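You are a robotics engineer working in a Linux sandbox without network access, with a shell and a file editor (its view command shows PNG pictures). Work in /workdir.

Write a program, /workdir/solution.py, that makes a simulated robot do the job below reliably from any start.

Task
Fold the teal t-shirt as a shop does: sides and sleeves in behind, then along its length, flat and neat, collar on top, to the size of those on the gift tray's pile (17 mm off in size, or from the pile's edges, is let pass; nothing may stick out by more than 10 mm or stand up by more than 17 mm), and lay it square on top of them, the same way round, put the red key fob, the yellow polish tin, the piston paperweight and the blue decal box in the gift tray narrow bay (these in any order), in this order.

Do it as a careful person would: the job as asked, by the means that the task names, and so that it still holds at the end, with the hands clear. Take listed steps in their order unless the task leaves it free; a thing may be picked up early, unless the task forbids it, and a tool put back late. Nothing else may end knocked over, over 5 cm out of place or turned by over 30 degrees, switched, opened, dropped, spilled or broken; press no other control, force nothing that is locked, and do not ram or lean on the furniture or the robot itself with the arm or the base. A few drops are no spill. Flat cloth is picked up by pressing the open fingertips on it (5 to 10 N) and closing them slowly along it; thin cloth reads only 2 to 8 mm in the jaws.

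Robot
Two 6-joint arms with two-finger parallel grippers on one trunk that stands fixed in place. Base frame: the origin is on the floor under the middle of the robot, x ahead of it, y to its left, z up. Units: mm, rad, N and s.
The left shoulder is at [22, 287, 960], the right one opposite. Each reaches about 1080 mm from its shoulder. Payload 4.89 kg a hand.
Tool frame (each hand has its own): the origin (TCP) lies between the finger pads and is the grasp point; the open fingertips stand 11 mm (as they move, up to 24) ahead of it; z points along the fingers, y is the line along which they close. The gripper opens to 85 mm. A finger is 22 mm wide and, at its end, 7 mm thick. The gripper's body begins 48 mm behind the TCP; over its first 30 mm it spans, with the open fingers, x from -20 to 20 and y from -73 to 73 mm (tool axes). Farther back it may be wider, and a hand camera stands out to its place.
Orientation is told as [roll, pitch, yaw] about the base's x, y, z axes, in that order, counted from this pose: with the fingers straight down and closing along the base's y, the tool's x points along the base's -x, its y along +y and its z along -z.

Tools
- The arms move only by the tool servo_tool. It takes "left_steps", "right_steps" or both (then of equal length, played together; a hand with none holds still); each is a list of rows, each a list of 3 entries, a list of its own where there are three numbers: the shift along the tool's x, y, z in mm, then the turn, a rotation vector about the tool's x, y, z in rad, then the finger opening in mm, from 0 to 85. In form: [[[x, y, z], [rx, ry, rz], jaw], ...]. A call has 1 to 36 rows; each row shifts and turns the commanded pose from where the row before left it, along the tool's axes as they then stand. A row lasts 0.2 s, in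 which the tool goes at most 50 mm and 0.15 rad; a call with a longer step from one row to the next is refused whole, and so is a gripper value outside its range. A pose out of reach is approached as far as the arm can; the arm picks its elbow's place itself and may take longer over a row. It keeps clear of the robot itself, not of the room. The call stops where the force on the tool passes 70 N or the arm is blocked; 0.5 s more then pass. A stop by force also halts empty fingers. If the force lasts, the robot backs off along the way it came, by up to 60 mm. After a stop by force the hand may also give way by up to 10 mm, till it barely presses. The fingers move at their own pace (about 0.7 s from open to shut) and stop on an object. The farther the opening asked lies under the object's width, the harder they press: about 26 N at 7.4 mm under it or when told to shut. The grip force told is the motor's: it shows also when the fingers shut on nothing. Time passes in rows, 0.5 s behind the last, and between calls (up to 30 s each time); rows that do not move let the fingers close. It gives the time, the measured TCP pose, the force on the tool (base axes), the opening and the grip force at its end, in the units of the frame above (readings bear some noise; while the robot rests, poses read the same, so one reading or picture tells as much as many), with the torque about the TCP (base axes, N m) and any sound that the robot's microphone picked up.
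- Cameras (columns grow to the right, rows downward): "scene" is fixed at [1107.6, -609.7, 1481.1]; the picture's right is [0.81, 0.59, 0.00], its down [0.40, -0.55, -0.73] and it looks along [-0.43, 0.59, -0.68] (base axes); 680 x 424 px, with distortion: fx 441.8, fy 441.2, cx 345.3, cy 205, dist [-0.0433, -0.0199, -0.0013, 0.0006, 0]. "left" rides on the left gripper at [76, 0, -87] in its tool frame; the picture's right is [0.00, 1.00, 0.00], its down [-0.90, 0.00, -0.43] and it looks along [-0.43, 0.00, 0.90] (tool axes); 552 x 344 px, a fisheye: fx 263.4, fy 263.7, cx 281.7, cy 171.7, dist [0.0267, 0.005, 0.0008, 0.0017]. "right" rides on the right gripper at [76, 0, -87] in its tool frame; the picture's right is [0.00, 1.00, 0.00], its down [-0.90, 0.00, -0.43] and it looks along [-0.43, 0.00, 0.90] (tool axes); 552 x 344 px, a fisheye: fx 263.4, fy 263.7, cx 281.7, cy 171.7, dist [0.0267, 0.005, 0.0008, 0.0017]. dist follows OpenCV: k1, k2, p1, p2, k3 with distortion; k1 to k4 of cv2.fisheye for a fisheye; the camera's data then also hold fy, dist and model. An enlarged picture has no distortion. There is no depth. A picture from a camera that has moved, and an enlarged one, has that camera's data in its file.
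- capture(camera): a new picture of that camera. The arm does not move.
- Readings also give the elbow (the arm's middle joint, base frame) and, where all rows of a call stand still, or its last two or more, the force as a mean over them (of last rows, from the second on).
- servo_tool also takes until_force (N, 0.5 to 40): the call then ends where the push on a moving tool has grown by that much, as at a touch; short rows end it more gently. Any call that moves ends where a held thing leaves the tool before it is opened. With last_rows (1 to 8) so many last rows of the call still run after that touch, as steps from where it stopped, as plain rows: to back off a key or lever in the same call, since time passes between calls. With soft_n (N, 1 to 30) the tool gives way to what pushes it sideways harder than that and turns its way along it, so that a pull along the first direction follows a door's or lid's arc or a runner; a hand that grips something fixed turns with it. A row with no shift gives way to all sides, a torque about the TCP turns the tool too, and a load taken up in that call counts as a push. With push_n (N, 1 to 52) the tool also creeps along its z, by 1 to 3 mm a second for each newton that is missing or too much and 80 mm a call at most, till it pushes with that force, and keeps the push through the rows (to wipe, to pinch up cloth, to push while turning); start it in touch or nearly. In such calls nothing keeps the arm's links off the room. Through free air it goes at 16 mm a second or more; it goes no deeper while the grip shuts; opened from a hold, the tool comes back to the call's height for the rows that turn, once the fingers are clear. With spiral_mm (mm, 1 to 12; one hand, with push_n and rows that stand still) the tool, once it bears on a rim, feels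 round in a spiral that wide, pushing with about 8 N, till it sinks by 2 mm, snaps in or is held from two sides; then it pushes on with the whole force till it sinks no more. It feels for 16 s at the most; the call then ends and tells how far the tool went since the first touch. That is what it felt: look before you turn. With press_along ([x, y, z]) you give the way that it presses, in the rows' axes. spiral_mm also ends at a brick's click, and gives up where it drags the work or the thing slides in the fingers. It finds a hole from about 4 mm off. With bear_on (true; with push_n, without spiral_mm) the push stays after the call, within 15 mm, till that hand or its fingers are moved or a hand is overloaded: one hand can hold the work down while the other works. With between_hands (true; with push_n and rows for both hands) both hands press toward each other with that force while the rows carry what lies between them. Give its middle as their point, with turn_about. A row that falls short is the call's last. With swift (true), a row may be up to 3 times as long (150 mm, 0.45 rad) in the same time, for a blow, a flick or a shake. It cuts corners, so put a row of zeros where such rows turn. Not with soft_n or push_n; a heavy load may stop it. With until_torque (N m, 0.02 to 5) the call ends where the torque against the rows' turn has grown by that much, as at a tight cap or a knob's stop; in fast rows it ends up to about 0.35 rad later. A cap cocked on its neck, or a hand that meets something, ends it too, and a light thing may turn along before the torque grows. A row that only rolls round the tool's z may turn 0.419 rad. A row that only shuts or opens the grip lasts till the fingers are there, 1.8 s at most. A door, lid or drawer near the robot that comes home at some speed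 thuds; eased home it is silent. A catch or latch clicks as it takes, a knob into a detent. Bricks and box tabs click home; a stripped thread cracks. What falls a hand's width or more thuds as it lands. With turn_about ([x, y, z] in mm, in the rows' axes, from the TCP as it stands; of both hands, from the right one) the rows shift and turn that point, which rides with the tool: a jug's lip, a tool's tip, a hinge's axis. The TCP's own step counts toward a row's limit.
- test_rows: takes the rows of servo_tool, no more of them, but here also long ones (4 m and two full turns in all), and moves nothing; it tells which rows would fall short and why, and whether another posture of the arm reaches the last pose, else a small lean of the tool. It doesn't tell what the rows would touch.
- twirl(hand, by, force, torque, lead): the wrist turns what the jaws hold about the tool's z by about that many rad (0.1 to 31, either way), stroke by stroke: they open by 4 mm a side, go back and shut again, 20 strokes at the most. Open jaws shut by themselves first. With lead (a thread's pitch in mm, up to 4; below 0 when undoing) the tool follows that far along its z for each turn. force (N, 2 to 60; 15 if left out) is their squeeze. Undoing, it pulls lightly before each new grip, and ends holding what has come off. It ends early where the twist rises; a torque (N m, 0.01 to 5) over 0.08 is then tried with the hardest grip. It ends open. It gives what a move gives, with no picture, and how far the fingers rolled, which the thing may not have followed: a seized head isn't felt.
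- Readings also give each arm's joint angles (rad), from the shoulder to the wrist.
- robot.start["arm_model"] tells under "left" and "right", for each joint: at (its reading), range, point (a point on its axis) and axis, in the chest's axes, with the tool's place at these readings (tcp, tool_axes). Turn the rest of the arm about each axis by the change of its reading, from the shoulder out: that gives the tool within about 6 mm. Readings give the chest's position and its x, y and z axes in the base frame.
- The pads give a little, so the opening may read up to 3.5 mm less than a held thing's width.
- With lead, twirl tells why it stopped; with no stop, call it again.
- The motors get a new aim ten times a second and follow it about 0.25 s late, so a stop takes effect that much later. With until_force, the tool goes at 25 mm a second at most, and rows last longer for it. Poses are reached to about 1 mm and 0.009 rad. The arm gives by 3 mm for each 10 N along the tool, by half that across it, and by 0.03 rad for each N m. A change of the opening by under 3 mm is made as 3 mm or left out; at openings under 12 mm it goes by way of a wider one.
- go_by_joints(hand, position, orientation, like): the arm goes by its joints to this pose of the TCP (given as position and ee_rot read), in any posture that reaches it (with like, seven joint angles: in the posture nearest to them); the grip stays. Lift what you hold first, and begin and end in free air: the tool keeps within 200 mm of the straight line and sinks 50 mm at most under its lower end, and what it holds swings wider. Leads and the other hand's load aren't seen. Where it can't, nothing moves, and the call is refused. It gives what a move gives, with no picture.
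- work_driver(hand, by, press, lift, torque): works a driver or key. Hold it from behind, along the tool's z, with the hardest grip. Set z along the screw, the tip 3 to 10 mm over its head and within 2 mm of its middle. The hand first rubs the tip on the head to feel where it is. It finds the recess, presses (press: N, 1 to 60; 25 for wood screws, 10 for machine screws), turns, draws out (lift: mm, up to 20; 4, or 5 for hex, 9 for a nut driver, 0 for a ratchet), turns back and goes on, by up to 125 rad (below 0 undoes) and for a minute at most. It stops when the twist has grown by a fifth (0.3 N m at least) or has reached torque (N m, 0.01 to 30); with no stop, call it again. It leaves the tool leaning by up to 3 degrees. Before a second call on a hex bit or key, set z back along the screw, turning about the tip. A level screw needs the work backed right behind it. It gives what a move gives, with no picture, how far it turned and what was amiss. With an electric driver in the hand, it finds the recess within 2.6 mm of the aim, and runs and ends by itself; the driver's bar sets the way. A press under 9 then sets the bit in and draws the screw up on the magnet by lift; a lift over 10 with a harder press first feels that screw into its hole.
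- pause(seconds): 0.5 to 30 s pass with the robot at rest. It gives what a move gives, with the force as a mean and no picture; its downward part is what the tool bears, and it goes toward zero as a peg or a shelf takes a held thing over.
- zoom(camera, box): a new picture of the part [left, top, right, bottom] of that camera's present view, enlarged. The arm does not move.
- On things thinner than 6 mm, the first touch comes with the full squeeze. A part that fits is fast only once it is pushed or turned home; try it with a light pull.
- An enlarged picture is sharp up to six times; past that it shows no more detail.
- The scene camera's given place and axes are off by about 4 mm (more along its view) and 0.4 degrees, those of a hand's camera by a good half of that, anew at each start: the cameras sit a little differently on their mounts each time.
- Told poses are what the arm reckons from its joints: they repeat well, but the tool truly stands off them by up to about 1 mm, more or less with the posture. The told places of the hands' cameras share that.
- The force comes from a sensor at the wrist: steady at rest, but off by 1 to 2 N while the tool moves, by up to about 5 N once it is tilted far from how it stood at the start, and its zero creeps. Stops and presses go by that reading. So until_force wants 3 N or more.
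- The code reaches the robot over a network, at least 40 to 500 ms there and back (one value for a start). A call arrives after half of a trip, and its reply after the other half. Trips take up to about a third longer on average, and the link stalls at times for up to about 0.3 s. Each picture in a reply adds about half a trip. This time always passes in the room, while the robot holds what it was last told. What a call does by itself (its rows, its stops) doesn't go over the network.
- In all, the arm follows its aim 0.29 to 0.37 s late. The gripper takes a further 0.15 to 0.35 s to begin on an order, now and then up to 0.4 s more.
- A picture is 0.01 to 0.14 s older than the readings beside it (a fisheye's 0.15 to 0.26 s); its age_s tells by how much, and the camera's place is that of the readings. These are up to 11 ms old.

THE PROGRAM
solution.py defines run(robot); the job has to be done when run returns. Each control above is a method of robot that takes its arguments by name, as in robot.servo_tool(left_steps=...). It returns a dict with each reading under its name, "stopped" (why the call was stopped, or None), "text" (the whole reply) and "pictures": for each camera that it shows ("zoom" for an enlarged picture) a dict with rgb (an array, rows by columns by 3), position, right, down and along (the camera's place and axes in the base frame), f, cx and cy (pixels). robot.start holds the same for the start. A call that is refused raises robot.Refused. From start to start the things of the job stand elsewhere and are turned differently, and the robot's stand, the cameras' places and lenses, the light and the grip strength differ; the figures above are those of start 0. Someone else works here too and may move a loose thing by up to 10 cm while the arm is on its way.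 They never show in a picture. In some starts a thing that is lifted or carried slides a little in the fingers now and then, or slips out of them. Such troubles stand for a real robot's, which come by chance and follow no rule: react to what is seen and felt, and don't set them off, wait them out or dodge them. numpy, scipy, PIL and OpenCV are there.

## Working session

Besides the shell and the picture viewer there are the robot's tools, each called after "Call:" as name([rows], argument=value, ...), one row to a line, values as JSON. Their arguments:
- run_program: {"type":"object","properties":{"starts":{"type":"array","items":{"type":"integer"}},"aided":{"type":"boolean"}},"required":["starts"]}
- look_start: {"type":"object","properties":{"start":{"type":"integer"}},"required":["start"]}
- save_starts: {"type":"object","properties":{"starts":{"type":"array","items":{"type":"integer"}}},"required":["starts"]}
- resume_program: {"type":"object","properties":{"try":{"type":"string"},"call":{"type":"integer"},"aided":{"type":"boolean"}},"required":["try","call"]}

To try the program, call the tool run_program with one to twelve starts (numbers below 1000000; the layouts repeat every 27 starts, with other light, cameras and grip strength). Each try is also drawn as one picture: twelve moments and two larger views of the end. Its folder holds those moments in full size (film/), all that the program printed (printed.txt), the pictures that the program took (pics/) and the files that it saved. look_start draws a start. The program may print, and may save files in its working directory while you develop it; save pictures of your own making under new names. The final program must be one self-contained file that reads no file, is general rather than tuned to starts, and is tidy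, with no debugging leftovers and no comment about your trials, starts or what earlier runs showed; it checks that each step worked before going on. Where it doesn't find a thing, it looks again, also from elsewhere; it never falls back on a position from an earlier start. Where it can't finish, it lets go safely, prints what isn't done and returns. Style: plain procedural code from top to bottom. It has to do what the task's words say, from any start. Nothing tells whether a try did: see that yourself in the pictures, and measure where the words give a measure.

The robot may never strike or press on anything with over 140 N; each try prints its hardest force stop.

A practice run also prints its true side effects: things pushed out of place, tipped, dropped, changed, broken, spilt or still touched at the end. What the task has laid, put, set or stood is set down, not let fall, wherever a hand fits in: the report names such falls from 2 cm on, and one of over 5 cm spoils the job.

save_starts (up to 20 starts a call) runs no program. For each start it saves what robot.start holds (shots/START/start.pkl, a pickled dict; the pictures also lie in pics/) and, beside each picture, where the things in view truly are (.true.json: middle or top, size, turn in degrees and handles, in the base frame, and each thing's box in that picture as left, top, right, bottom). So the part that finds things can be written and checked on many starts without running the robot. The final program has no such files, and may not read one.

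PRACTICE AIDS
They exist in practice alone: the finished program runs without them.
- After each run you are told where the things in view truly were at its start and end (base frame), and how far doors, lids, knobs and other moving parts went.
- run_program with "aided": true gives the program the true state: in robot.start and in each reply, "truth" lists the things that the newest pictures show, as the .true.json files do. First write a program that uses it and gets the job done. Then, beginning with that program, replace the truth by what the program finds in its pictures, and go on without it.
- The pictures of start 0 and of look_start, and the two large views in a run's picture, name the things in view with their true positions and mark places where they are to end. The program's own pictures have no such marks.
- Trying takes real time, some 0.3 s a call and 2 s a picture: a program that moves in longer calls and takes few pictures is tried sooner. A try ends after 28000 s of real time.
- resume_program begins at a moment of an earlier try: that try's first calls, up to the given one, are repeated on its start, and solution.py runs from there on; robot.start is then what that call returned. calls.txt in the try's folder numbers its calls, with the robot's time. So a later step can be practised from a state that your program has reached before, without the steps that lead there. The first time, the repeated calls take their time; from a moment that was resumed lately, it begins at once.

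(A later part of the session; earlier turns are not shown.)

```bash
            put_in_bay(name, free_slot(name, bay, stowed), tray, tilt, grip_height)
            things[name] = np.array([*aim['right'][0][:2], bay[2]])
    raise Trouble(f'the {name} does not get into the bay')


def do_small_things(tray):
    """Stow the things, the tallest first so that nothing has to be lifted over it."""
    places = [spot(tray, u, 0, TABLE + z) for u, z in ((-110, 300), (-190, 360))]
    tray, _ = search('right', 'gift tray', tray, 130, 18, places)
    things = survey(tray, SMALL_THINGS)
    for name in SMALL_THINGS:
        stow(name, things, tray)
        state['to do'].remove(name)


# ---------------------------------------------------------------- the job

def withdraw():
    """Set down whatever is still held, and take the hands clear."""
    holding = [hand for hand in HANDS if reading(hand, 'finger_force') > 3]
    if holding:
        lowest = min(aim[hand][0][2] for hand in holding)
        move(nudged(UP * (TABLE + 20 - lowest), holding, step=8), until_force=5)
        move({hand: (None, None, min(OPEN, reading(hand, 'finger_gap') + 14)) for hand in holding})
    move({hand: (aim[hand][0] + UP * max(0, TABLE + 200 - aim[hand][0][2]),) for hand in HANDS})
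    move({hand: (np.array([560, 350 * SIDE[hand], TABLE + 300]), hand_axes(), OPEN)
          for hand in HANDS})


def run(robot):
    state.update({'robot': robot, 'reply': robot.start, 'to do': ['t-shirt', *SMALL_THINGS]})
    for hand in HANDS:
        aim_where_it_is(hand, OPEN)
    try:
        move_surely({'left': (np.array([720, 380, TABLE + 340]), hand_axes(), OPEN),
                     'right': (np.array([740, -110, TABLE + 300]), hand_axes(), OPEN)})
        places = [(740, -110, TABLE + 300), (680, 20, TABLE + 380), (700, -260, TABLE + 380)]
        tray, _ = search('right', 'gift tray', (860, -80, 0), 260, 30, places)
        shirt, picture = see_shirt((650, 380, 0), 260)
        tray = do_shirt(shirt, tray, table_edge(picture, shirt))
        state['to do'].remove('t-shirt')
        do_small_things(tray)
    except (Trouble, robot.Refused) as why:
        print(f'Not done: {", ".join(state["to do"])} ({why}).')
    try:
        withdraw()
    except robot.Refused as why:
        print(f'The hands could not be taken clear ({why}).')
E
cat > tp.py <<'E'
import glob,time,sys
from geo import load; from lay import layout,things
from main import *
import main
rows=[]
for d in sorted(glob.glob('../runs/01[2-6]_start*')):
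    k=int(d.split('start')[1]); o,a,B,ty,E=layout(k); T=things(k)
    L=sorted(glob.glob(d+'/pics/*_left.png')); R=sorted(glob.glob(d+'/pics/*_right.png'))
    if len(R)<3 or d.split('/')[-1][:3] not in sys.argv[1:]: continue
    t=time.time(); pl=prepared(load(L[1])); pr=prepared(load(R[1])); p2=prepared(load(R[2]))
    s,ms=find_coloured(pl,'t-shirt',(650,380,0),260,np.arange(-33,34,3)); e=table_edge(pl,s)
    tr,mt=find_coloured(pr,'gift tray',(860,-80,0),260,np.arange(-30,31,3)); tt=shifted((*B,ty),155)
    pi,mp=find_coloured(pr,'pile',shifted(tr,43),30,[-3,0,3]); pt=shifted((*B,ty),198)
    f=lambda p,q:np.round([*local(q,spot(p)),p[2]-q[2]],1).tolist()
    out=[d[8:],'shirt',f(s,(*o,a)),round(ms,2),'E',round(e-E),'tray',f(tr,tt),round(mt,2),'pile',f(pi,pt),round(mp,2)]
    for n in SMALL_THINGS:
        area=shifted(tr,-30,-150)
        p,m=find_grey(p2,n,area,340) if n[0]=='p' else find_coloured(p2,n,area,340,np.arange(-90,90,10) if n[0]!='y' else [0])
        out+=[n[0],round(np.linalg.norm(p[:2]-T[n]['centre'][:2]),1),round(m,2)]
        if n[0] in 'br': out.append(round((p[2]-T[n]['yaw'])%180-90))
    print(*out,round(time.time()-t,1))
E
python3 tp.py 012 013
```

```text
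012_start0 shirt [-8.6, 3.7, -0.5] 0.44 E 5 tray [-3.0, 4.3, 0.2] 0.87 pile [-2.0, 5.8, 0.1] 0.82 p 4.8 0.86 y 3.7 0.97 b 23.3 0.2 43 r 3.1 0.54 2 0.9
012_start1 shirt [3.4, 0.1, 0.1] 0.54 E 6 tray [3.5, -4.2, -0.4] 0.87 pile [5.1, -2.9, 0.1] 0.96 p 39.4 0.69 y 6.9 0.98 b 8.0 0.95 0 r 16.4 0.22 -87 0.8
012_start11 shirt [-0.8, 1.2, -0.3] 0.72 E 2 tray [0.9, 1.3, 0.3] 0.83 pile [2.0, 3.1, 0.1] 0.72 p 1.5 0.91 y 418.2 0.17 b 0.7 0.91 0 r 4.3 0.59 -1 0.8
012_start13 shirt [-1.7, -1.2, 0.1] 0.77 E 1 tray [0.4, -0.7, -0.2] 0.84 pile [1.2, 1.1, 0.3] 0.84 p 528.3 0.43 y 2.1 0.26 b 15.7 0.37 -88 r 7.0 0.51 -4 0.8
012_start14 shirt [-3.1, -0.2, -0.0] 0.68 E 0 tray [4.1, 0.5, 0.1] 0.87 pile [5.6, 2.0, -0.2] 0.81 p 2.1 0.82 y 2.5 0.93 b 15.6 0.4 -1 r 4.0 0.52 1 0.8
012_start2 shirt [-4.6, -2.8, 1.2] 0.6 E 2 tray [-0.3, -1.6, 0.3] 0.85 pile [0.1, -0.6, 0.7] 0.85 p 4.4 0.92 y 1.9 0.69 b 2.0 0.91 1 r 7.8 0.69 3 0.8
012_start20 shirt [-0.2, -1.3, 0.3] 0.56 E 0 tray [-1.9, -3.3, 0.3] 0.8 pile [-7.6, -0.9, -0.4] 0.57 p 43.4 0.57 y 2.5 0.96 b 3.1 0.92 0 r 3.6 0.73 1 0.8
012_start7 shirt [-2.3, -3.0, 0.2] 0.7 E 3 tray [-6.7, 0.7, 0.1] 0.8 pile [-4.1, 2.7, -0.1] 0.6 p 48.5 0.65 y 7.9 0.79 b 7.4 0.72 0 r 7.1 0.43 0 0.9
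013_start1 shirt [3.3, -0.5, 0.2] 0.55 E 6 tray [3.5, -4.2, -0.4] 0.87 pile [5.2, -2.8, 0.1] 0.96 p 5.1 0.89 y 5.4 1.0 b 6.4 0.98 0 r 9.3 0.49 -1 0.8
013_start11 shirt [-0.5, 1.2, -0.3] 0.71 E 2 tray [0.9, 1.2, 0.3] 0.83 pile [1.2, 2.9, 0.3] 0.71 p 1.3 0.72 y 1.6 0.79 b 0.9 0.89 -1 r 0.9 0.62 2 0.8
013_start13 shirt [-1.7, -1.3, 0.0] 0.77 E 1 tray [0.4, -0.6, -0.2] 0.84 pile [1.1, 1.2, 0.2] 0.84 p 2.6 0.89 y 0.9 1.0 b 0.3 0.95 0 r 3.7 0.89 -1 0.8
013_start14 shirt [-2.5, -0.5, -0.1] 0.71 E 0 tray [4.5, 0.6, 0.1] 0.87 pile [6.0, 2.0, -0.3] 0.81 p 3.1 0.83 y 3.1 1.0 b 4.6 0.98 0 r 1.9 0.72 4 0.8
013_start2 shirt [-0.7, 0.2, 0.0] 0.53 E 1 tray [0.1, -1.2, 0.3] 0.8 pile [0.4, -0.3, 0.5] 0.82 p 4.1 0.7 y 3.1 1.0 b 3.7 0.96 -1 r 7.4 0.73 5 0.9
013_start20 shirt [-0.2, -1.3, 0.3] 0.56 E 0 tray [-1.9, -3.3, 0.3] 0.8 pile [-7.6, -0.9, -0.4] 0.57 p 2.8 0.59 y 4.2 0.98 b 3.7 0.92 0 r 1.7 0.48 0 0.8
013_start27 shirt [-1.6, -1.2, 0.2] 0.7 E 1 tray [1.1, -0.8, 0.4] 0.86 pile [3.1, 1.7, 0.0] 0.71 p 2.3 0.64 y 2.2 0.98 b 2.5 0.96 0 r 1.9 0.6 -4 0.9
013_start3 shirt [-0.5, -3.5, -0.2] 0.67 E 3 tray [1.8, 1.6, 0.1] 0.86 pile [3.7, 2.8, 0.9] 0.76 p 2.4 0.54 y 1.9 0.99 b 1.2 0.88 1 r 12.3 0.45 -1 0.8
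013_start5 shirt [-0.7, 0.3, -0.1] 0.57 E 2 tray [-4.4, -4.0, 0.0] 0.87 pile [-3.9, -2.9, 0.6] 0.93 p 7.5 0.91 y 7.4 0.99 b 6.9 0.97 0 r 8.0 0.55 1 0.8
013_start6 shirt [-0.9, -0.0, -0.3] 0.8 E 2 tray [-2.1, -3.4, -0.0] 0.66 pile [-1.7, -2.6, -0.7] 0.59 p 8.2 0.67 y 6.2 0.64 b 6.9 0.9 0 r 98.6 0.25 81 0.8
013_start7 shirt [-2.3, -3.3, 0.2] 0.7 E 3 tray [-6.7, 0.9, 0.2] 0.8 pile [-4.0, 2.8, 0.1] 0.59 p 8.5 0.82 y 6.3 0.99 b 7.7 0.92 1 r 7.8 0.65 -2 0.8
013_start8 shirt [-14.0, -5.8, -0.2] 0.41 E 2 tray [-1.8, -3.9, -0.3] 0.86 pile [0.3, -2.9, -0.7] 0.77 p 6.2 0.81 y 3.2 1.0 b 3.9 0.94 0 r 4.3 0.48 0 0.8
```

```bash
cd /workdir/dev; ls; wc -l main.py; cat main.py
```

```text
a.png
arm.py
chain.py
e1.py
e10.py
e2.py
e3.py
e4.py
e5.py
e6.py
e7.py
e8.py
e9.py
fin.py
geo.py
lay.py
lib.py
log.txt
main.py
mk.sh
mock.py
mont.py
nth.py
o.png
o2.png
ov.py
rep.py
sheet.py
sheet0.png
sheet1.png
sheet2.png
side.py
size.py
st.py
strip.py
t1.py
t10.py
t11.py
t2.py
t3.py
t4.py
t5.py
t6.py
t7.py
t8.py
t9.py
tips.py
tp.py
826 main.py
"""Fold the t-shirt onto the gift tray's pile, then put four small things in the narrow bay.

Lengths are in mm and angles in degrees.  A pose on the table is (x, y, bearing); (u, v) are the
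distances along that bearing and to its left.  A hand's aim is (position, axes, jaw).
"""
from itertools import product, zip_longest

import cv2
import numpy as np
from scipy import ndimage, optimize
from scipy.spatial.transform import Rotation

HANDS = ('left', 'right')
SIDE = {'left': 1, 'right': -1}
UP = np.array([0.0, 0.0, 1.0])
OPEN = 85

TABLE = 740.0
BAY_FLOOR = TABLE + 4
PILE_TOP = TABLE + 25
TRAY_HALF = (202, 140)
BAY_HALF = (43, 136)
BAY_FROM_TRAY = -155
PILE_HALF = (114, 94)
SHIRT_LENGTH = 451

# Side folds: where the hands pinch the flat shirt, and how high they are when they turn back.
SIDE_GRIP = {'left': (406, -83), 'right': (24, -88)}
SIDE_TILT = {'left': 38, 'right': 42}
SIDE_TURN = {'left': 192, 'right': 176}
SIDE_JAW = 40

# Cross fold: the crease lies this far below the collar, and is pinched this far from its middle.
CREASE = 224
CREASE_GRIP = 50
CREASE_JAW = 76
HANGING = CREASE + 3 - CREASE_JAW / 2
LAY_FROM, LAY_TO = 116, -90

state = {}
aim = {}


class Trouble(Exception):
    """A step went wrong in a way that the program cannot put right."""


# ---------------------------------------------------------------- geometry

def heading(angle):
    return np.array([np.cos(np.radians(angle)), np.sin(np.radians(angle)), 0.0])


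def spot(pose, u=0.0, v=0.0, z=0.0):
    """Base-frame point(s) at (u, v) from a pose, at height z."""
    return (np.array([pose[0], pose[1], 0.0]) + np.multiply.outer(u, heading(pose[2]))
            + np.multiply.outer(v, heading(pose[2] + 90)) + np.multiply.outer(z, UP))


def shifted(pose, u=0.0, v=0.0, turn=0.0):
    return np.array([*spot(pose, u, v)[:2], pose[2] + turn])


def local(pose, points):
    """The (u, v) of base-frame point(s) as seen from a pose."""
    offset = points - spot(pose)
    return offset @ heading(pose[2]), offset @ heading(pose[2] + 90)


def hand_axes(yaw=0.0, tilt=0.0):
    """Tool axes with the fingers down, leaning by tilt toward the bearing yaw."""
    return Rotation.from_euler('ZY', [yaw, -tilt], degrees=True).as_matrix() @ np.diag([-1, 1, -1])


def tips_at(point, axes, jaw):
    """The aim that puts the lowest edge of the fingertips at a point."""
    ahead = np.sqrt(57 ** 2 - (jaw / 2 - 5) ** 2) - 32.8 + 0.9 * jaw / OPEN
    return point - axes[:, 2] * ahead + UP * 9 * abs(axes[2, 0]), axes, jaw


def arm_links(hand, position, axes):
    """The arm's spare reach at a tool pose, and its links as (end, end, radius)."""
    across, along = axes[:, 0], axes[:, 2]
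    shoulder = np.array([60.0, 420.0 * SIDE[hand], 960.0])
    wrist = position - 242 * along
    span = wrist - shoulder
    bearing = np.degrees(np.arctan2(span[1], span[0])
                         + SIDE[hand] * np.arcsin(134 / np.hypot(span[0], span[1])))
    out, inward = heading(bearing), heading(bearing - 90 * SIDE[hand])
    offset = np.cross(along, heading(bearing + 90))
    offset /= np.linalg.norm(offset)
    far, high = (span - 100 * offset) @ out, (span - 100 * offset)[2]
    length = min(np.hypot(far, high), 816.9)
    rise = np.arctan2(high, far) + np.arccos((425 ** 2 + length ** 2 - 392 ** 2) / (850 * length))
    elbow = shoulder + 425 * (np.cos(rise) * out + np.sin(rise) * UP)
    fore = shoulder + far * out + high * UP
    return 817 - np.hypot(far, high), [
        (shoulder + 138 * inward, elbow + 138 * inward, 50),
        (elbow + 27 * inward, elbow + 147 * inward, 55),
        (elbow + 7 * inward, fore + 7 * inward, 38),
        (fore - 13 * inward, fore + 127 * inward, 40),
        (wrist - 110 * offset, wrist + 10 * offset, 40),
        (wrist - 20 * along, position - 95 * along, 42),
        (position - 95 * along, position + 15 * along, 22),
        (position - 120 * along, position + 80 * across - 90 * along, 24),
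        (position - 110 * along, position - 50 * across - 105 * along, 28)]


def spare_reach(aims):
    return min(arm_links(hand, *aims[hand][:2])[0] for hand in HANDS if hand in aims)


def arm_gap(aims):
    """The least distance between the two arms."""
    left, right = (arm_links(hand, *aims[hand][:2])[1] for hand in HANDS)
    gaps = []
    for (a, b, radius), (c, d, other) in product(left, right):
        points = np.linspace(a, b, 24) - c
        share = np.clip(points @ (d - c) / ((d - c) @ (d - c)), 0, 1)
        gaps.append(np.linalg.norm(points - np.outer(share, d - c), axis=1).min() - radius - other)
    return min(gaps)


# ---------------------------------------------------------------- moving

def reading(hand, name):
    return state['reply'][f'{hand}_{name}']


def aim_where_it_is(hand, jaw):
    axes = Rotation.from_euler('xyz', reading(hand, 'ee_rot')).as_matrix() @ hand_axes()
    aim[hand] = (np.array(reading(hand, 'position'), float), axes, jaw)


def move(*stops, **options):
    """Go in straight lines through the stops.

    A stop holds an aim for each hand that moves (None keeps a part of it), and may ask for a
    longest step or a least number of rows.  Returns why the robot stopped early, or None.
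    """
    hands = [hand for hand in HANDS if any(hand in stop for stop in stops)]
    path = {hand: [aim[hand]] for hand in hands}
    for stop in stops:
        legs, rows = {}, stop.get('rows', 1)
        for hand in hands:
            start = path[hand][-1]
            end = [a if b is None else b for a, b in zip_longest(start, stop.get(hand, ()))]
            shift = end[0] - start[0]
            turn = Rotation.from_matrix(start[1].T @ end[1]).as_rotvec()
            legs[hand] = start, shift, turn, end[2]
            rows = max(rows, int(np.ceil(np.linalg.norm(shift) / stop.get('step', 48))),
                       int(np.ceil(np.linalg.norm(turn) / 0.14)))
        for hand, (start, shift, turn, jaw) in legs.items():
            for share in np.arange(1, rows + 1) / rows:
                axes = start[1] @ Rotation.from_rotvec(turn * share).as_matrix()
                path[hand].append((start[0] + shift * share, axes, jaw))
    for first in range(0, len(path[hands[0]]) - 1, 36):
        part = {hand: path[hand][first:first + 37] for hand in hands}
        steps = {f'{hand}_steps': [[(a[1].T @ (b[0] - a[0])).tolist(),
                                    Rotation.from_matrix(a[1].T @ b[1]).as_rotvec().tolist(),
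                                    float(b[2])] for a, b in zip(part[hand], part[hand][1:])]
                 for hand in hands}
        state['reply'] = state['robot'].servo_tool(**steps, **options)
        aim.update({hand: part[hand][-1] for hand in hands})
        stopped = state['reply']['stopped']
        miss = max(np.linalg.norm(reading(hand, 'position') - aim[hand][0]) for hand in hands)
        if stopped or miss > 13:
            for hand in hands:
                aim_where_it_is(hand, aim[hand][2])
            return stopped or 'a hand fell short of its aim'
    return None


def move_surely(*stops):
    stopped = move(*stops)
    if stopped:
        raise Trouble(stopped)


def nudged(shift, hands=HANDS, jaw=None, **pace):
    """A stop at which the hands stand by shift away from their present aims."""
    return dict({hand: (aim[hand][0] + shift, None, jaw) for hand in hands}, **pace)


def feel_down(hand, depth, force=4):
    """Lower a hand by depth at most; tells whether it touched something."""
    return bool(move(nudged(-UP * depth, [hand], step=4), until_force=force))


# ---------------------------------------------------------------- seeing

def mirrored(half):
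    return np.array(half + [(u, -v) for u, v in half[::-1]], float)


def oblong(half_length, half_width):
    return mirrored([(half_length, half_width), (-half_length, half_width)])


def disc(radius):
    return np.array([radius * heading(angle)[:2] for angle in range(0, 360, 15)])


# For each thing: its colour, its outline (anticlockwise) and the heights of its sides.
LOOKS = {
    't-shirt': ('teal', mirrored([(437, 12), (440, 36), (451, 54), (441, 64), (409, 143),
                                  (340, 258), (245, 208), (262, 167), (0, 167)]), 1, 3),
    'gift tray': ('brown', oblong(*TRAY_HALF), 0, 22),
    'pile': ('teal', mirrored([(90, 20), (101, 55), (85, 88), (-20, 88), (-104, 83), (-113, 70)]),
             10, 20),
    'piston paperweight': ('grey', disc(21), 0, 39),
    'yellow polish tin': ('yellow', disc(26.5), 14, 22),
    'blue decal box': ('blue', oblong(28, 17), 0, 20),
    'red key fob': ('red', oblong(30, 17), 2, 15),
}
SMALL_THINGS = ('piston paperweight', 'yellow polish tin', 'blue decal box', 'red key fob')

# What an open finger hides in its hand's picture, in pixels from the picture's centre.
FINGER_IN_PICTURE = np.array([(118, 26), (78, 26), (76, 72), (104, 122), (100, 138), (0, 138),
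                              (0, 200), (290, 200), (222, 92), (190, 78), (156, 82)])


def prepared(picture):
    """A hand's picture, with its colours relative to the table's white and its clear part."""
    rgb = cv2.GaussianBlur(np.asarray(picture['rgb'], np.float32), (0, 0), 0.7)
    centre = np.array([picture['cx'], picture['cy']])
    clear = np.zeros(rgb.shape[:2], np.uint8)
    cv2.circle(clear, tuple(int(c) for c in centre), int(1.05 * picture['f']), 1, -1)
    for side in (1, -1):
        cv2.fillPoly(clear, [np.int32(centre + FINGER_IN_PICTURE * (side, 1))], 0)
    pale = np.where(clear, rgb.min(axis=2), 0)
    low, high = np.percentile(pale[clear > 0], (82, 97))
    white = np.median(rgb[(pale >= low) & (pale <= high)], axis=0)
    return dict(picture, colour=rgb / white, clear=np.float32(clear))


def look(hand, position=None, axes=None):
    """Take a picture with a hand's camera, from a new place if one is given."""
    if position is not None:
        move_surely({hand: (np.array(position, float), axes, OPEN)}, {'rows': 2})
    return prepared(state['robot'].capture(camera=hand)['pictures'][hand])


def sample(picture, layer, points):
    """A layer of a fisheye picture at a grid of base-frame points; 0 outside of it."""
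    rays = points - np.asarray(picture['position'])
    x, y, z = (rays @ np.asarray(picture[axis]) for axis in ('right', 'down', 'along'))
    off_axis = np.hypot(x, y) + 1e-9
    angle = np.arctan2(off_axis, z)
    scale = angle * np.polyval([*picture['dist'][3::-1], 1], angle ** 2) / off_axis
    return cv2.remap(layer, np.float32(picture['f'] * x * scale + picture['cx']),
                     np.float32(picture['fy'] * y * scale + picture['cy']), cv2.INTER_LINEAR)


def from_above(picture, layer, pose, half_length, half_width, z, pitch=1):
    """A layer as a map of the plane at height z, with its u and v."""
    u, v = np.meshgrid(np.arange(-half_length, half_length + 1, pitch),
                       np.arange(-half_width, half_width + 1, pitch), indexing='ij')
    return sample(picture, layer, spot(pose, u, v, z)), u, v


def evidence(picture, colour):
    """1 where the picture has this colour, -1 where it has not, 0 where it is hidden."""
    r, g, b = cv2.split(picture['colour'])
    top = picture['colour'].max(axis=2) + 0.03
    score = {'teal': np.minimum(np.minimum(g, b) - r - 0.22 * top, g - 0.62 * b),
             'brown': np.minimum(r - b - 0.24 * top, r - g - 0.06 * top),
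             'red': r - np.maximum(g, b) - 0.48 * top,
             'yellow': np.minimum(r, g) - b - 0.46 * top,
             'blue': b - np.maximum(r, g) - 0.3 * top}[colour]
    return np.clip(score / (0.08 * top), -1, 1) * picture['clear']


def rim(outline, spacing=3):
    """Evenly spaced points on an outline, with their outward normals."""
    points, normals = [], []
    for a, b in zip(outline, np.roll(outline, -1, axis=0)):
        length = np.linalg.norm(b - a)
        count = int(np.ceil(length / spacing))
        points += [a + (b - a) * (i + 0.5) / count for i in range(count)]
        normals += [np.array([b[1] - a[1], a[0] - b[0]]) / length] * count
    return np.array(points), np.array(normals)


def find_coloured(picture, name, near, radius, turns):
    """Match a thing's outline to its colour: over the whole area first, then closely."""
    colour, outline, low, high = LOOKS[name]
    layer = evidence(picture, colour)
    size = np.linalg.norm(outline, axis=1).max()
    pitch = 4 if size > 60 else 2
    half = int(size / pitch) + 5
    span = int(radius / pitch + half) * pitch
    view, u, v = from_above(picture, layer, near, span, span, TABLE + (low + high) / 2, pitch)
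    best, guess = -np.inf, None
    for turn in turns:
        inside = np.zeros((2 * half + 1, 2 * half + 1), np.uint8)
        corners = spot((0, 0, turn), *outline.T)[:, 1::-1] / pitch + half
        cv2.fillPoly(inside, [np.int32(np.round(corners * 16))], 1, shift=4)
        inner = inside - cv2.erode(inside, np.ones((7, 7)))
        outer = cv2.dilate(inside, np.ones((7, 7))) - inside
        match = cv2.matchTemplate(view, np.float32(inner / inner.sum() - outer / outer.sum()),
                                  cv2.TM_CCORR)
        i, j = np.unravel_index(match.argmax(), match.shape)
        if match[i, j] > best:
            best, guess = match[i, j], shifted(near, u[i + half, 0], v[0, j + half], turn)

    points, normals = rim(outline, max(2, size / 50))
    depths = np.array([0.7, 2, 3.5, 5, 7]) * pitch / 3

    def contrast(pose):
        edge, out = spot(pose, *points.T), spot((0, 0, pose[2]), *normals.T)
        facing = ((picture['position'] - edge) * out).sum(axis=1) > 0
        edge[:, 2] = TABLE + np.where(facing, low, high)
        band = np.multiply.outer(depths, out)
        return sample(picture, layer, edge - band) - sample(picture, layer, edge + band)

    simplex = guess + np.vstack([np.zeros(3), np.diag([pitch, pitch, 60 * pitch / size])])
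    pose = optimize.minimize(lambda pose: -contrast(pose).mean(), guess, method='Nelder-Mead',
                             options={'initial_simplex': simplex, 'xatol': 0.1}).x
    return pose, contrast(pose)[-2].mean() / 2


def find_grey(picture, name, near, radius):
    """Find a round grey thing by the sharp circle of its plain top."""
    _, outline, _, high = LOOKS[name]
    size = int(outline.max())
    span = int(radius) + size + 8
    view, u, v = from_above(picture, picture['colour'], near, span, span, TABLE + high)
    clear = from_above(picture, picture['clear'], near, span, span, TABLE + high)[0]
    slope_u, slope_v = np.gradient(cv2.GaussianBlur(np.log(view.mean(axis=2) + 0.05), (0, 0), 1.0))
    ring = np.zeros(u.shape)
    for cos, sin, _ in map(heading, range(0, 360, 10)):
< truncated lines 383-563 >
... + rise), 0)
        return pace

    left, right = SIDE_TURN['left'], SIDE_TURN['right']
    carry_cloth(nudged(np.array([-5, 10, 50]), step=17),
                held(-60, (-140, 220), (-140, 220), (-5, 22), step=30),
                held(-70, (-180, 365), (-180, 365), (-5, 22), step=30), {'rows': 14})
    carry_cloth(held(-50, (-175, 345), (-175, 345), (-5, 24), rows=2),
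                held(-15, (-130, left + 70), (-130, right + 82), (-10, 30), step=18),
                held(0, (-50, left), (-50, right), (-10, 33), step=18),
                held(0, (0, left), (0, right), (-10, 33), step=18),
                held(0, (-20, left - 18), (-20, right - 18), (-8, 33), rows=2),
                held(0, (54 - left, 54), (54 - right, 54), (8, 22), step=15),
                held(0, (15 - left, 15), (15 - right, 15), (14, 18), step=15),
                held(0, (-15 - left, 10), (-15 - right, 10), (14, 18), step=10))

    hem = shifted(turning, 0, -37 - right, -1 - np.degrees((left - right) / apart))
    crease = shifted(hem, SHIRT_LENGTH - CREASE - 36, 95)
    pull = 0
    while pull < 120 and spare_reach(crease_grips(shifted(crease, -pull), TABLE + 52)) < 28:
        pull += 5
    ahead, aside = heading(turning[2]), heading(turning[2] + 90)
    carry_cloth(nudged(-heading(crease[2]) * pull - aside * 5, step=14))
    move_surely(nudged(-aside * 11 + UP * 3.5, jaw=26), {'rows': 2},
                nudged(-aside * 16 - ahead * 20 + UP * 60, rows=3),
                {'left': (spot(crease, -pull, 0, TABLE + 320), hand_axes(crease[2]), OPEN),
                 'right': (spot(tray, -110, 0, TABLE + 300), hand_axes(), OPEN)})
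    return shifted(crease, -pull)


def see_strip(crease):
    """Check that the side folds made a strip of the pile's width, and find its crease."""
    picture = look('left', spot(crease, z=TABLE + 320), hand_axes(crease[2]))
    cloth, u, v = cloth_from_above(picture, crease, 300, 150, TABLE + 12)
    rows = np.flatnonzero((u[:, 0] > -40) & (u[:, 0] < 180) & cloth.any(axis=1))
    if len(rows) < 150 or abs(np.median(cloth[rows].sum(axis=1)) - 2 * PILE_HALF[1]) > 45:
        raise Trouble('the sides of the t-shirt did not fold in')
    middles = [(v[row, cloth[row]].min() + v[row, cloth[row]].max()) / 2 for row in rows]
    slope, middle = np.polyfit(u[rows, 0], middles, 1)
    on_left = v > middle + slope * CREASE
    along = (u[cloth & on_left].max() + u[cloth & ~on_left].max()) / 2 - CREASE
    return shifted(crease, along, middle + slope * along, np.degrees(np.arctan(slope)))


def lay_start(pile):
    """How far along the pile both hands reach with the shirt hanging from them."""
    start = LAY_FROM
    while spare_reach(crease_grips(shifted(pile, start), PILE_TOP + HANGING + 20, 60, 1)) < 14:
        start -= 2
    return start


def slide_tray(tray, shift):
    """Take the tray by its near wall, and slide it over the table."""
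    axes = hand_axes(tray[2] + 90)
    wall = spot(tray, 2 - TRAY_HALF[0], 0, BAY_FLOOR + 6)
    move_surely({'right': tips_at(wall + UP * 110, axes, 26)},
                {'right': tips_at(wall + UP * 20, axes, 26), 'step': 30})
    if feel_down('right', 20, 6):
        raise Trouble('something is in the way at the wall of the tray')
    move_surely(nudged(0, ['right'], jaw=0), nudged(shift, ['right'], step=10), {'rows': 2})
    move_surely(nudged(0, ['right'], jaw=26), nudged(UP * 110, ['right'], step=30))
    return tray + shift


def fold_onto_pile(crease, pile):
    """Lift the strip by its crease, so that it folds, and lay it on the pile, collar first."""
    grips = crease_grips(crease, TABLE + 2, jaw=CREASE_JAW)
    move_surely({'left': (spot(crease, -40, 130, TABLE + 190), *grips['left'][1:]),
                 'right': (spot(crease, -80, -170, TABLE + 190), *grips['right'][1:])})
    pinch(grips, 14)
    carry_cloth(dict(crease_grips(shifted(crease, -2, -2), TABLE + 48, 3, 0.3), step=14),
                dict(crease_grips(shifted(crease, -15, -15), TABLE + 135, 15, 1), step=20),
                dict(crease_grips(shifted(crease, -40, -40), TABLE + 265, 30, 1), step=25),
                {'rows': 2})

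    def over_pile(u, height, pitch, twist, **pace):
        return dict(crease_grips(shifted(pile, u), PILE_TOP + height, pitch, twist), **pace)

    start = lay_start(pile)
    carry_cloth(over_pile(start, HANGING + 28, 60, 1, step=32), {'rows': 8})
    carry_cloth(over_pile(start, HANGING + 6, 60, 1, rows=2),
                over_pile(LAY_FROM - 100, HANGING - 86, 57, 1, step=16),
                over_pile(LAY_TO + 30, 28, 52, 0.2, step=16),
                over_pile(LAY_TO, 12, 50, 0, step=10))
    ahead = heading(pile[2])
    loose = ahead * 6 + UP * 7
    move_surely(nudged(loose, jaw=30), {'rows': 2},
                nudged(loose - ahead * 48 + UP * 28, rows=4),
                nudged(loose - ahead * 80 + UP * 150, step=40),
                {'left': (np.array([600, 400, TABLE + 260]), hand_axes(-30, 10), OPEN),
                 'right': (spot(pile, -70, 0, TABLE + 160), hand_axes(180, -38), 70)})


def pat_flat(pile):
    """Press the air out of the folded shirt, from its crease to its collar."""
    axes = hand_axes(180, -38)
    stops = []
    for u, v, height in ((-100, -36, 5), (-100, 36, 5), (-70, 20, 9), (-70, -20, 9), (-35, -30, 9),
                         (-35, 30, 9), (0, 15, 9), (0, -15, 9), (35, -30, 9), (35, 30, 9),
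                         (62, 22, 8), (62, -22, 8)):
        above = {'right': tips_at(spot(pile, u, v, PILE_TOP + 47), axes, 70)}
        down = {'right': tips_at(spot(pile, u, v, PILE_TOP + height), axes, 70), 'rows': 3}
        if min(spare_reach(above), spare_reach(down)) > 12:
            stops += [above, down, {}, above, {}]
    move_surely(*stops)


def check_shirt(pile):
    """Say so if the folded shirt's edges are not those of the pile."""
    picture = look('right', spot(pile, -45, 0, TABLE + 240), hand_axes(180, -32))
    cloth, u, v = cloth_from_above(picture, pile, 155, 140, PILE_TOP + 16)
    edges = np.array([[-u[cloth].min(), -v[cloth].min()], [u[cloth].max(), v[cloth].max()]])
    off = max(np.abs(edges - PILE_HALF).max(), np.abs((edges - PILE_HALF).sum(axis=0)).max())
    if off > 17:
        print(f'Not quite done: the folded t-shirt is {off:.0f} mm off the size or edges of the pile.')


def do_shirt(shirt, tray, edge):
    """Fold the shirt onto the pile; a tray that is too far off is drawn near and put back."""
    shirt = bring_in_reach(shirt, tray, edge)
    crease = fold_sides(shirt, tray, edge)
    tray, pile = see_tray(tray)
    home = tray
    if lay_start(pile) < LAY_FROM - 10:
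        shift = np.zeros(3)
        while lay_start(pile + shift) < LAY_FROM:
            shift += 3 * heading(tray[2] + 165)
        tray, pile = see_tray(slide_tray(tray, shift))
    fold_onto_pile(see_strip(crease), pile)
    pat_flat(pile)
    check_shirt(pile)
    if tray is not home:
        tray = slide_tray(tray, spot(home) - spot(tray))
    return tray


# ---------------------------------------------------------------- the small things

def outline_of(name, pose):
    return spot(pose, *rim(LOOKS[name][1])[0].T)


def finger_room(pose, width, obstacles):
    """How far the fingers may open on each side of a thing, closing across its bearing."""
    u, v = local(pose, obstacles)
    return np.min(np.abs(v[np.abs(u) < 16]), initial=100) - width / 2 - 10


def in_bay(name, pose, bay):
    u, v = local(bay, outline_of(name, pose))
    return np.abs(u).max() < BAY_HALF[0] + 4 and np.abs(v).max() < BAY_HALF[1] + 4


def survey(tray, things):
    """Look over the tray and the table beside it until all the small things are seen."""
    seen = {}
    area = shifted(tray, -30, -150)
    for u, v, z in ((-120, -270, 290), (-200, -200, 330), (-20, -300, 300), (-130, -60, 330),
                    (-150, -400, 300), (-100, 100, 330)):
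        place = spot(tray, u, v, TABLE + z)
        picture = look('right', place, hand_axes())
        for name in set(things) - set(seen):
            pose = find(picture, name, area, 340)
            if pose is not None:
                seen[name] = pose
        if len(seen) == len(things):
            break
    return seen


def plan_grip(name, pose, obstacles):
    """The pose, tilt and spare finger room of the best grip on a thing."""
    outline = LOOKS[name][1]
    width = np.ptp(outline[:, 1])
    yaws = pose[2] + 180 * np.arange(-2, 3) if len(outline) == 4 else np.arange(-90, 91, 10)
    choices = []
    for yaw, tilt in product(yaws, (0, 12, -12, 24, -24)):
        grip = np.array([*pose[:2], yaw])
        room = min(finger_room(grip, width, obstacles), 12)
        spare = spare_reach({'right': (spot(grip, z=TABLE + 60), hand_axes(yaw, tilt))})
        if abs(yaw) < 140 and spare > 15:
            choices.append((room - abs(tilt) / 4 - abs(yaw) / 60, grip, tilt, room))
    if not choices:
        raise Trouble(f'the {name} is out of reach')
    return max(choices, key=lambda choice: choice[0])[1:]


def free_slot(name, bay, stowed):
    """The leftmost place in the bay with room for a thing and the fingers beside it."""
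    half = np.ptp(LOOKS[name][1][:, 1]) / 2
    wall = BAY_HALF[1] + (11 if LOOKS[name][3] > 30 else 0)
    taken = [(wall, np.inf), (-np.inf, -wall)]
    for other, pose in stowed.items():
        v = local(bay, outline_of(other, pose))[1]
        spare = 5 if LOOKS[other][3] > 30 else 0
        taken.append((v.min() - spare, v.max() + spare))
    places = np.arange(BAY_HALF[1], -BAY_HALF[1], -1)
    gaps = np.min([np.maximum(low - places, places - high) for low, high in taken], axis=0) - half
    return shifted(bay, 0, places[np.minimum(gaps, 22).argmax()])


def pick_up(name, grip, tilt, room):
    """Grip a thing where it lies; gives the height of the tool above its underside, or None."""
    width, high = np.ptp(LOOKS[name][1][:, 1]), LOOKS[name][3]
    jaw = width + 2 * np.clip(room - 2, 4, 10)
    axes = hand_axes(grip[2], tilt)
    tips = max(5, high - 20)
    down = tips_at(spot(grip, z=TABLE + tips), axes, width)[0]
    move_surely({'right': (down + UP * 60, axes, jaw)},
                {'right': (down + UP * (high + 6 - tips),), 'step': 25})
    if not feel_down('right', high + 6 - tips, 6):
        move_surely(nudged(0, ['right'], jaw=width - 10))
        if abs(reading('right', 'finger_gap') - width + 1) < 5:
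            return down[2] - TABLE
    move_surely(nudged(0, ['right'], jaw=jaw), nudged(UP * 60, ['right'], step=30))
    return None


def put_in_bay(name, slot, tray, tilt, grip_height):
    """Carry the held thing, low and round the pile, to its slot and set it down."""
    width = np.ptp(LOOKS[name][1][:, 1])
    z = TABLE + 40 + grip_height
    axes = hand_axes(slot[2], tilt)
    u, v = local(tray, aim['right'][0])
    stops = [{'right': (np.array([*aim['right'][0][:2], z]),), 'step': 15}]
    if u > BAY_FROM_TRAY + 20:
        stops.append({'right': (spot(tray, BAY_FROM_TRAY, min(v, -TRAY_HALF[1] - 40), z), axes),
                      'step': 30})
    stops += [{'right': (spot(slot, z=z), axes), 'step': 30}, {}]
    if not move(*stops) and reading('right', 'finger_gap') > width - 6:
        feel_down('right', TABLE + 46 - BAY_FLOOR)
    move_surely(nudged(0, ['right'], jaw=width + 9), {}, nudged(UP * 60, ['right'], step=20))


def stow(name, things, tray):
    """Put one thing in the bay; looks afresh before every grip and after every setting down."""
    bay = shifted(tray, BAY_FROM_TRAY)
    for _ in range(8):
        pose = None
        if name in things:
            above = spot((*things[name][:2], 0), -10, 0, TABLE + 150)
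            while spare_reach({'right': (above, hand_axes())}) < 20:
                above[0] -= 10
            picture = look('right', above, hand_axes())
            pose = find(picture, name, things[name], 130)
        if pose is None:
            things.pop(name, None)
            things.update(survey(tray, SMALL_THINGS))
            continue
        moved = np.linalg.norm(pose[:2] - things[name][:2]) > 30
        things[name] = pose
        if in_bay(name, pose, bay):
            return
        if moved:
            continue
        others = {}
        for other in set(things) - {name}:
            seen = find(picture, other, things[other], 110)
            others[other] = things[other] = things[other] if seen is None else seen
        obstacles = np.vstack([outline_of('gift tray', tray)]
                              + [outline_of(*other) for other in others.items()])
        grip, tilt, room = plan_grip(name, pose, obstacles)
        grip_height = pick_up(name, grip, tilt, room)
        if grip_height is not None:
            stowed = {other: at for other, at in others.items() if in_bay(other, at, bay)}
            put_in_bay(name, free_slot(name, bay, stowed), tray, tilt, grip_height)
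            things[name] = np.array([*aim['right'][0][:2], bay[2]])
    raise Trouble(f'the {name} does not get into the bay')


def do_small_things(tray):
    """Stow the things, the tallest first so that nothing has to be lifted over it."""
    places = [spot(tray, u, 0, TABLE + z) for u, z in ((-110, 300), (-190, 360))]
    tray, _ = search('right', 'gift tray', tray, 130, 18, places)
    things = survey(tray, SMALL_THINGS)
    for name in SMALL_THINGS:
        stow(name, things, tray)
        state['to do'].remove(name)


# ---------------------------------------------------------------- the job

def withdraw():
    """Set down whatever is still held, and take the hands clear."""
    holding = [hand for hand in HANDS if reading(hand, 'finger_force') > 3]
    if holding:
        lowest = min(aim[hand][0][2] for hand in holding)
        move(nudged(UP * (TABLE + 20 - lowest), holding, step=8), until_force=5)
        move({hand: (None, None, min(OPEN, reading(hand, 'finger_gap') + 14)) for hand in holding})
    move({hand: (aim[hand][0] + UP * max(0, TABLE + 200 - aim[hand][0][2]),) for hand in HANDS})
    move({hand: (np.array([560, 350 * SIDE[hand], TABLE + 300]), hand_axes(), OPEN)
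          for hand in HANDS})


def run(robot):
    state.update({'robot': robot, 'reply': robot.start, 'to do': ['t-shirt', *SMALL_THINGS]})
    for hand in HANDS:
        aim_where_it_is(hand, OPEN)
    try:
        move_surely({'left': (np.array([720, 380, TABLE + 340]), hand_axes(), OPEN),
                     'right': (np.array([740, -110, TABLE + 300]), hand_axes(), OPEN)})
        places = [(740, -110, TABLE + 300), (680, 20, TABLE + 380), (700, -260, TABLE + 380)]
        tray, _ = search('right', 'gift tray', (860, -80, 0), 260, 30, places)
        shirt, picture = see_shirt((650, 380, 0), 260)
        tray = do_shirt(shirt, tray, table_edge(picture, shirt))
        state['to do'].remove('t-shirt')
        do_small_things(tray)
    except (Trouble, robot.Refused) as why:
        print(f'Not done: {", ".join(state["to do"])} ({why}).')
    try:
        withdraw()
    except robot.Refused as why:
        print(f'The hands could not be taken clear ({why}).')
```

```bash
cd /workdir/dev; cat tp.py; cat geo.py; cat lay.py; cat mk.sh; cat mock.py
```

```text
import glob,time,sys
from geo import load; from lay import layout,things
from main import *
import main
rows=[]
for d in sorted(glob.glob('../runs/01[2-6]_start*')):
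    k=int(d.split('start')[1]); o,a,B,ty,E=layout(k); T=things(k)
    L=sorted(glob.glob(d+'/pics/*_left.png')); R=sorted(glob.glob(d+'/pics/*_right.png'))
    if len(R)<3 or d.split('/')[-1][:3] not in sys.argv[1:]: continue
    t=time.time(); pl=prepared(load(L[1])); pr=prepared(load(R[1])); p2=prepared(load(R[2]))
    s,ms=find_coloured(pl,'t-shirt',(650,380,0),260,np.arange(-33,34,3)); e=table_edge(pl,s)
    tr,mt=find_coloured(pr,'gift tray',(860,-80,0),260,np.arange(-30,31,3)); tt=shifted((*B,ty),155)
    pi,mp=find_coloured(pr,'pile',shifted(tr,43),30,[-3,0,3]); pt=shifted((*B,ty),198)
    f=lambda p,q:np.round([*local(q,spot(p)),p[2]-q[2]],1).tolist()
    out=[d[8:],'shirt',f(s,(*o,a)),round(ms,2),'E',round(e-E),'tray',f(tr,tt),round(mt,2),'pile',f(pi,pt),round(mp,2)]
    for n in SMALL_THINGS:
        area=shifted(tr,-30,-150)
        p,m=find_grey(p2,n,area,340) if n[0]=='p' else find_coloured(p2,n,area,340,np.arange(-90,90,10) if n[0]!='y' else [0])
        out+=[n[0],round(np.linalg.norm(p[:2]-T[n]['centre'][:2]),1),round(m,2)]
        if n[0] in 'br': out.append(round((p[2]-T[n]['yaw'])%180-90))
    print(*out,round(time.time()-t,1))
import numpy as np, cv2, pickle, json
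from PIL import Image
from scipy.spatial.transform import Rotation as Rot
def project(pic,P):
    P=np.asarray(P,float); d=P-np.asarray(pic['position'])
    x,y,z=d@np.asarray(pic['right']),d@np.asarray(pic['down']),d@np.asarray(pic['along'])
    zz=np.maximum(z,1e-6); a,b=x/zz,y/zz
    k=pic.get('dist')
    if k is not None and pic.get('model')=='fisheye':
        r=np.hypot(x,y)+1e-9; th=np.arctan2(r,z); t2=th*th
        td=th*(1+t2*(k[0]+t2*(k[1]+t2*(k[2]+t2*k[3]))))
        a,b=x/r*td,y/r*td
    elif k is not None:
        r2=np.minimum(a*a+b*b,1.6); s=1+r2*(k[0]+r2*(k[1]+r2*k[4]))
        a,b=a*s+2*k[2]*a*b+k[3]*(r2+2*a*a),b*s+k[2]*(r2+2*b*b)+2*k[3]*a*b
    return np.stack([pic['f']*a+pic['cx'],pic.get('fy',pic['f'])*b+pic['cy']],-1)
def ortho(pic,z,x0,x1,y0,y1,res=1.0):
    xs=np.arange(x1,x0,-res); ys=np.arange(y1,y0,-res)
    X,Y=np.meshgrid(xs,ys,indexing='ij')
    uv=project(pic,np.stack([X,Y,np.full_like(X,z)],-1)).astype(np.float32)
    return cv2.remap(pic['rgb'],uv[...,0],uv[...,1],cv2.INTER_LINEAR)
def grid(im,x0,x1,y0,y1,res=1.0,step=100):
    im=im.copy()
    for x in range(int(np.ceil(x0/step)*step),int(x1),step):
        r=min(int((x1-x)/res),im.shape[0]-1); im[r,::3]=(255,0,255); cv2.putText(im,str(x),(0,r),0,.35,(255,0,0),1)
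    for y in range(int(np.ceil(y0/step)*step),int(y1),step):
        c=min(int((y1-y)/res),im.shape[1]-1); im[::3,c]=(255,0,255); cv2.putText(im,str(y),(c,10),0,.35,(255,0,0),1)
    return im
def load(path):
    p=json.load(open(path[:-4]+'.json')); p['rgb']=np.array(Image.open(path).convert('RGB')); return p
def start(i): return pickle.load(open(f'/workdir/shots/{i}/start.pkl','rb'))
import json,numpy as np,pickle
def things(i):
    return {k['name']:k for c in('left','right','scene') for k in json.load(open(f'/workdir/shots/{i}/pics/000_{c}.true.json'))['things']}
EDGE={i:592 for i in range(27)}; EDGE.update({0:641,3:641,20:690})
def layout(i):
    T=things(i); s=T['teal t-shirt']; c=np.array(s['own_corners'])[:,:2]
    o=(c[0]+c[1])/2; u=(c[2]+c[3])/2-o; a=np.degrees(np.arctan2(u[1],u[0]))
    bay=T['gift tray narrow bay']; ty=(bay['yaw']+180)%180-90
    return o,a,np.array(bay['top'][:2]),ty,EDGE[i%27]
#!/bin/bash
cd /workdir/dev; cat lib.py "$@" > ../solution.py; python3 -m py_compile ../solution.py
import sys,pickle,json,numpy as np,os
from scipy.spatial.transform import Rotation as Rot
os.chdir('/tmp')
G={}; exec(open('/workdir/solution.py').read(),G)
D=G['DOWN']
class Mock:
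    def __init__(s,i):
        s.start=pickle.load(open(f'/workdir/shots/{i}/start.pkl','rb'))
        s.things=list({k['name']:k for c in('scene','left','right') for k in json.load(open(f'/workdir/shots/{i}/pics/000_{c}.true.json'))['things']}.values())
        s.start['truth']=s.things; s.t=0; s.n=0; s.worst=[]
        s.st={h:[np.array(s.start[h+'_position']),G['rot_of'](s.start[h+'_ee_rot']),85] for h in('left','right')}
    def rep(s,stop=None):
        r=dict(t=s.t,stopped=stop,text='',truth=s.things,pictures=dict(s.start['pictures'],zoom=s.start['pictures']['scene']))
        for h,(p,R,j) in s.st.items():
            r[h+'_position']=p.round(1).tolist(); r[h+'_ee_rot']=Rot.from_matrix(R@D.T).as_euler('xyz').tolist()
            r[h+'_contact_force']=[0,0,0]; r[h+'_finger_gap']=max(j,4); r[h+'_finger_force']=0
        return r
    def capture(s,**k): return s.rep()
    zoom=pause=capture
    def servo_tool(s,left_steps=None,right_steps=None,until_force=None,swift=False,**k):
        st={'left':left_steps,'right':right_steps}; s.n+=1; m=[999,999,999]; stop=None
        for i in range(len(left_steps or right_steps)):
            for h in st:
                if st[h]:
                    d,w,j=st[h][i]; assert np.linalg.norm(d)<=(150 if swift else 50.01) and np.linalg.norm(w)<=.1501 and 0<=j<=85,(d,w,j)
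                    p,R,_=s.st[h]; s.st[h]=[p+R@d,R@Rot.from_rotvec(w).as_matrix(),j]
                    if until_force and (p+R@d+R[:,2]*G['tip'](j))[2]<747: stop='touch'
            s.t+=.2
            m=np.minimum(m,[G['slack'](h,*s.st[h][:2]) for h in st]+[G['clearance'](s.st['left'],s.st['right'])])
            if stop: break
        s.t+=.7; s.worst.append((s.n,*np.round(m).astype(int).tolist()))
        return s.rep(stop)
for i in sys.argv[1:]:
    G['S'].clear(); G['S']['mock']=int(i); m=Mock(int(i)); G['run'](m)
    print(i,'t',round(m.t),[w for w in m.worst if min(w[1:3])<18 or w[3]<32])
```

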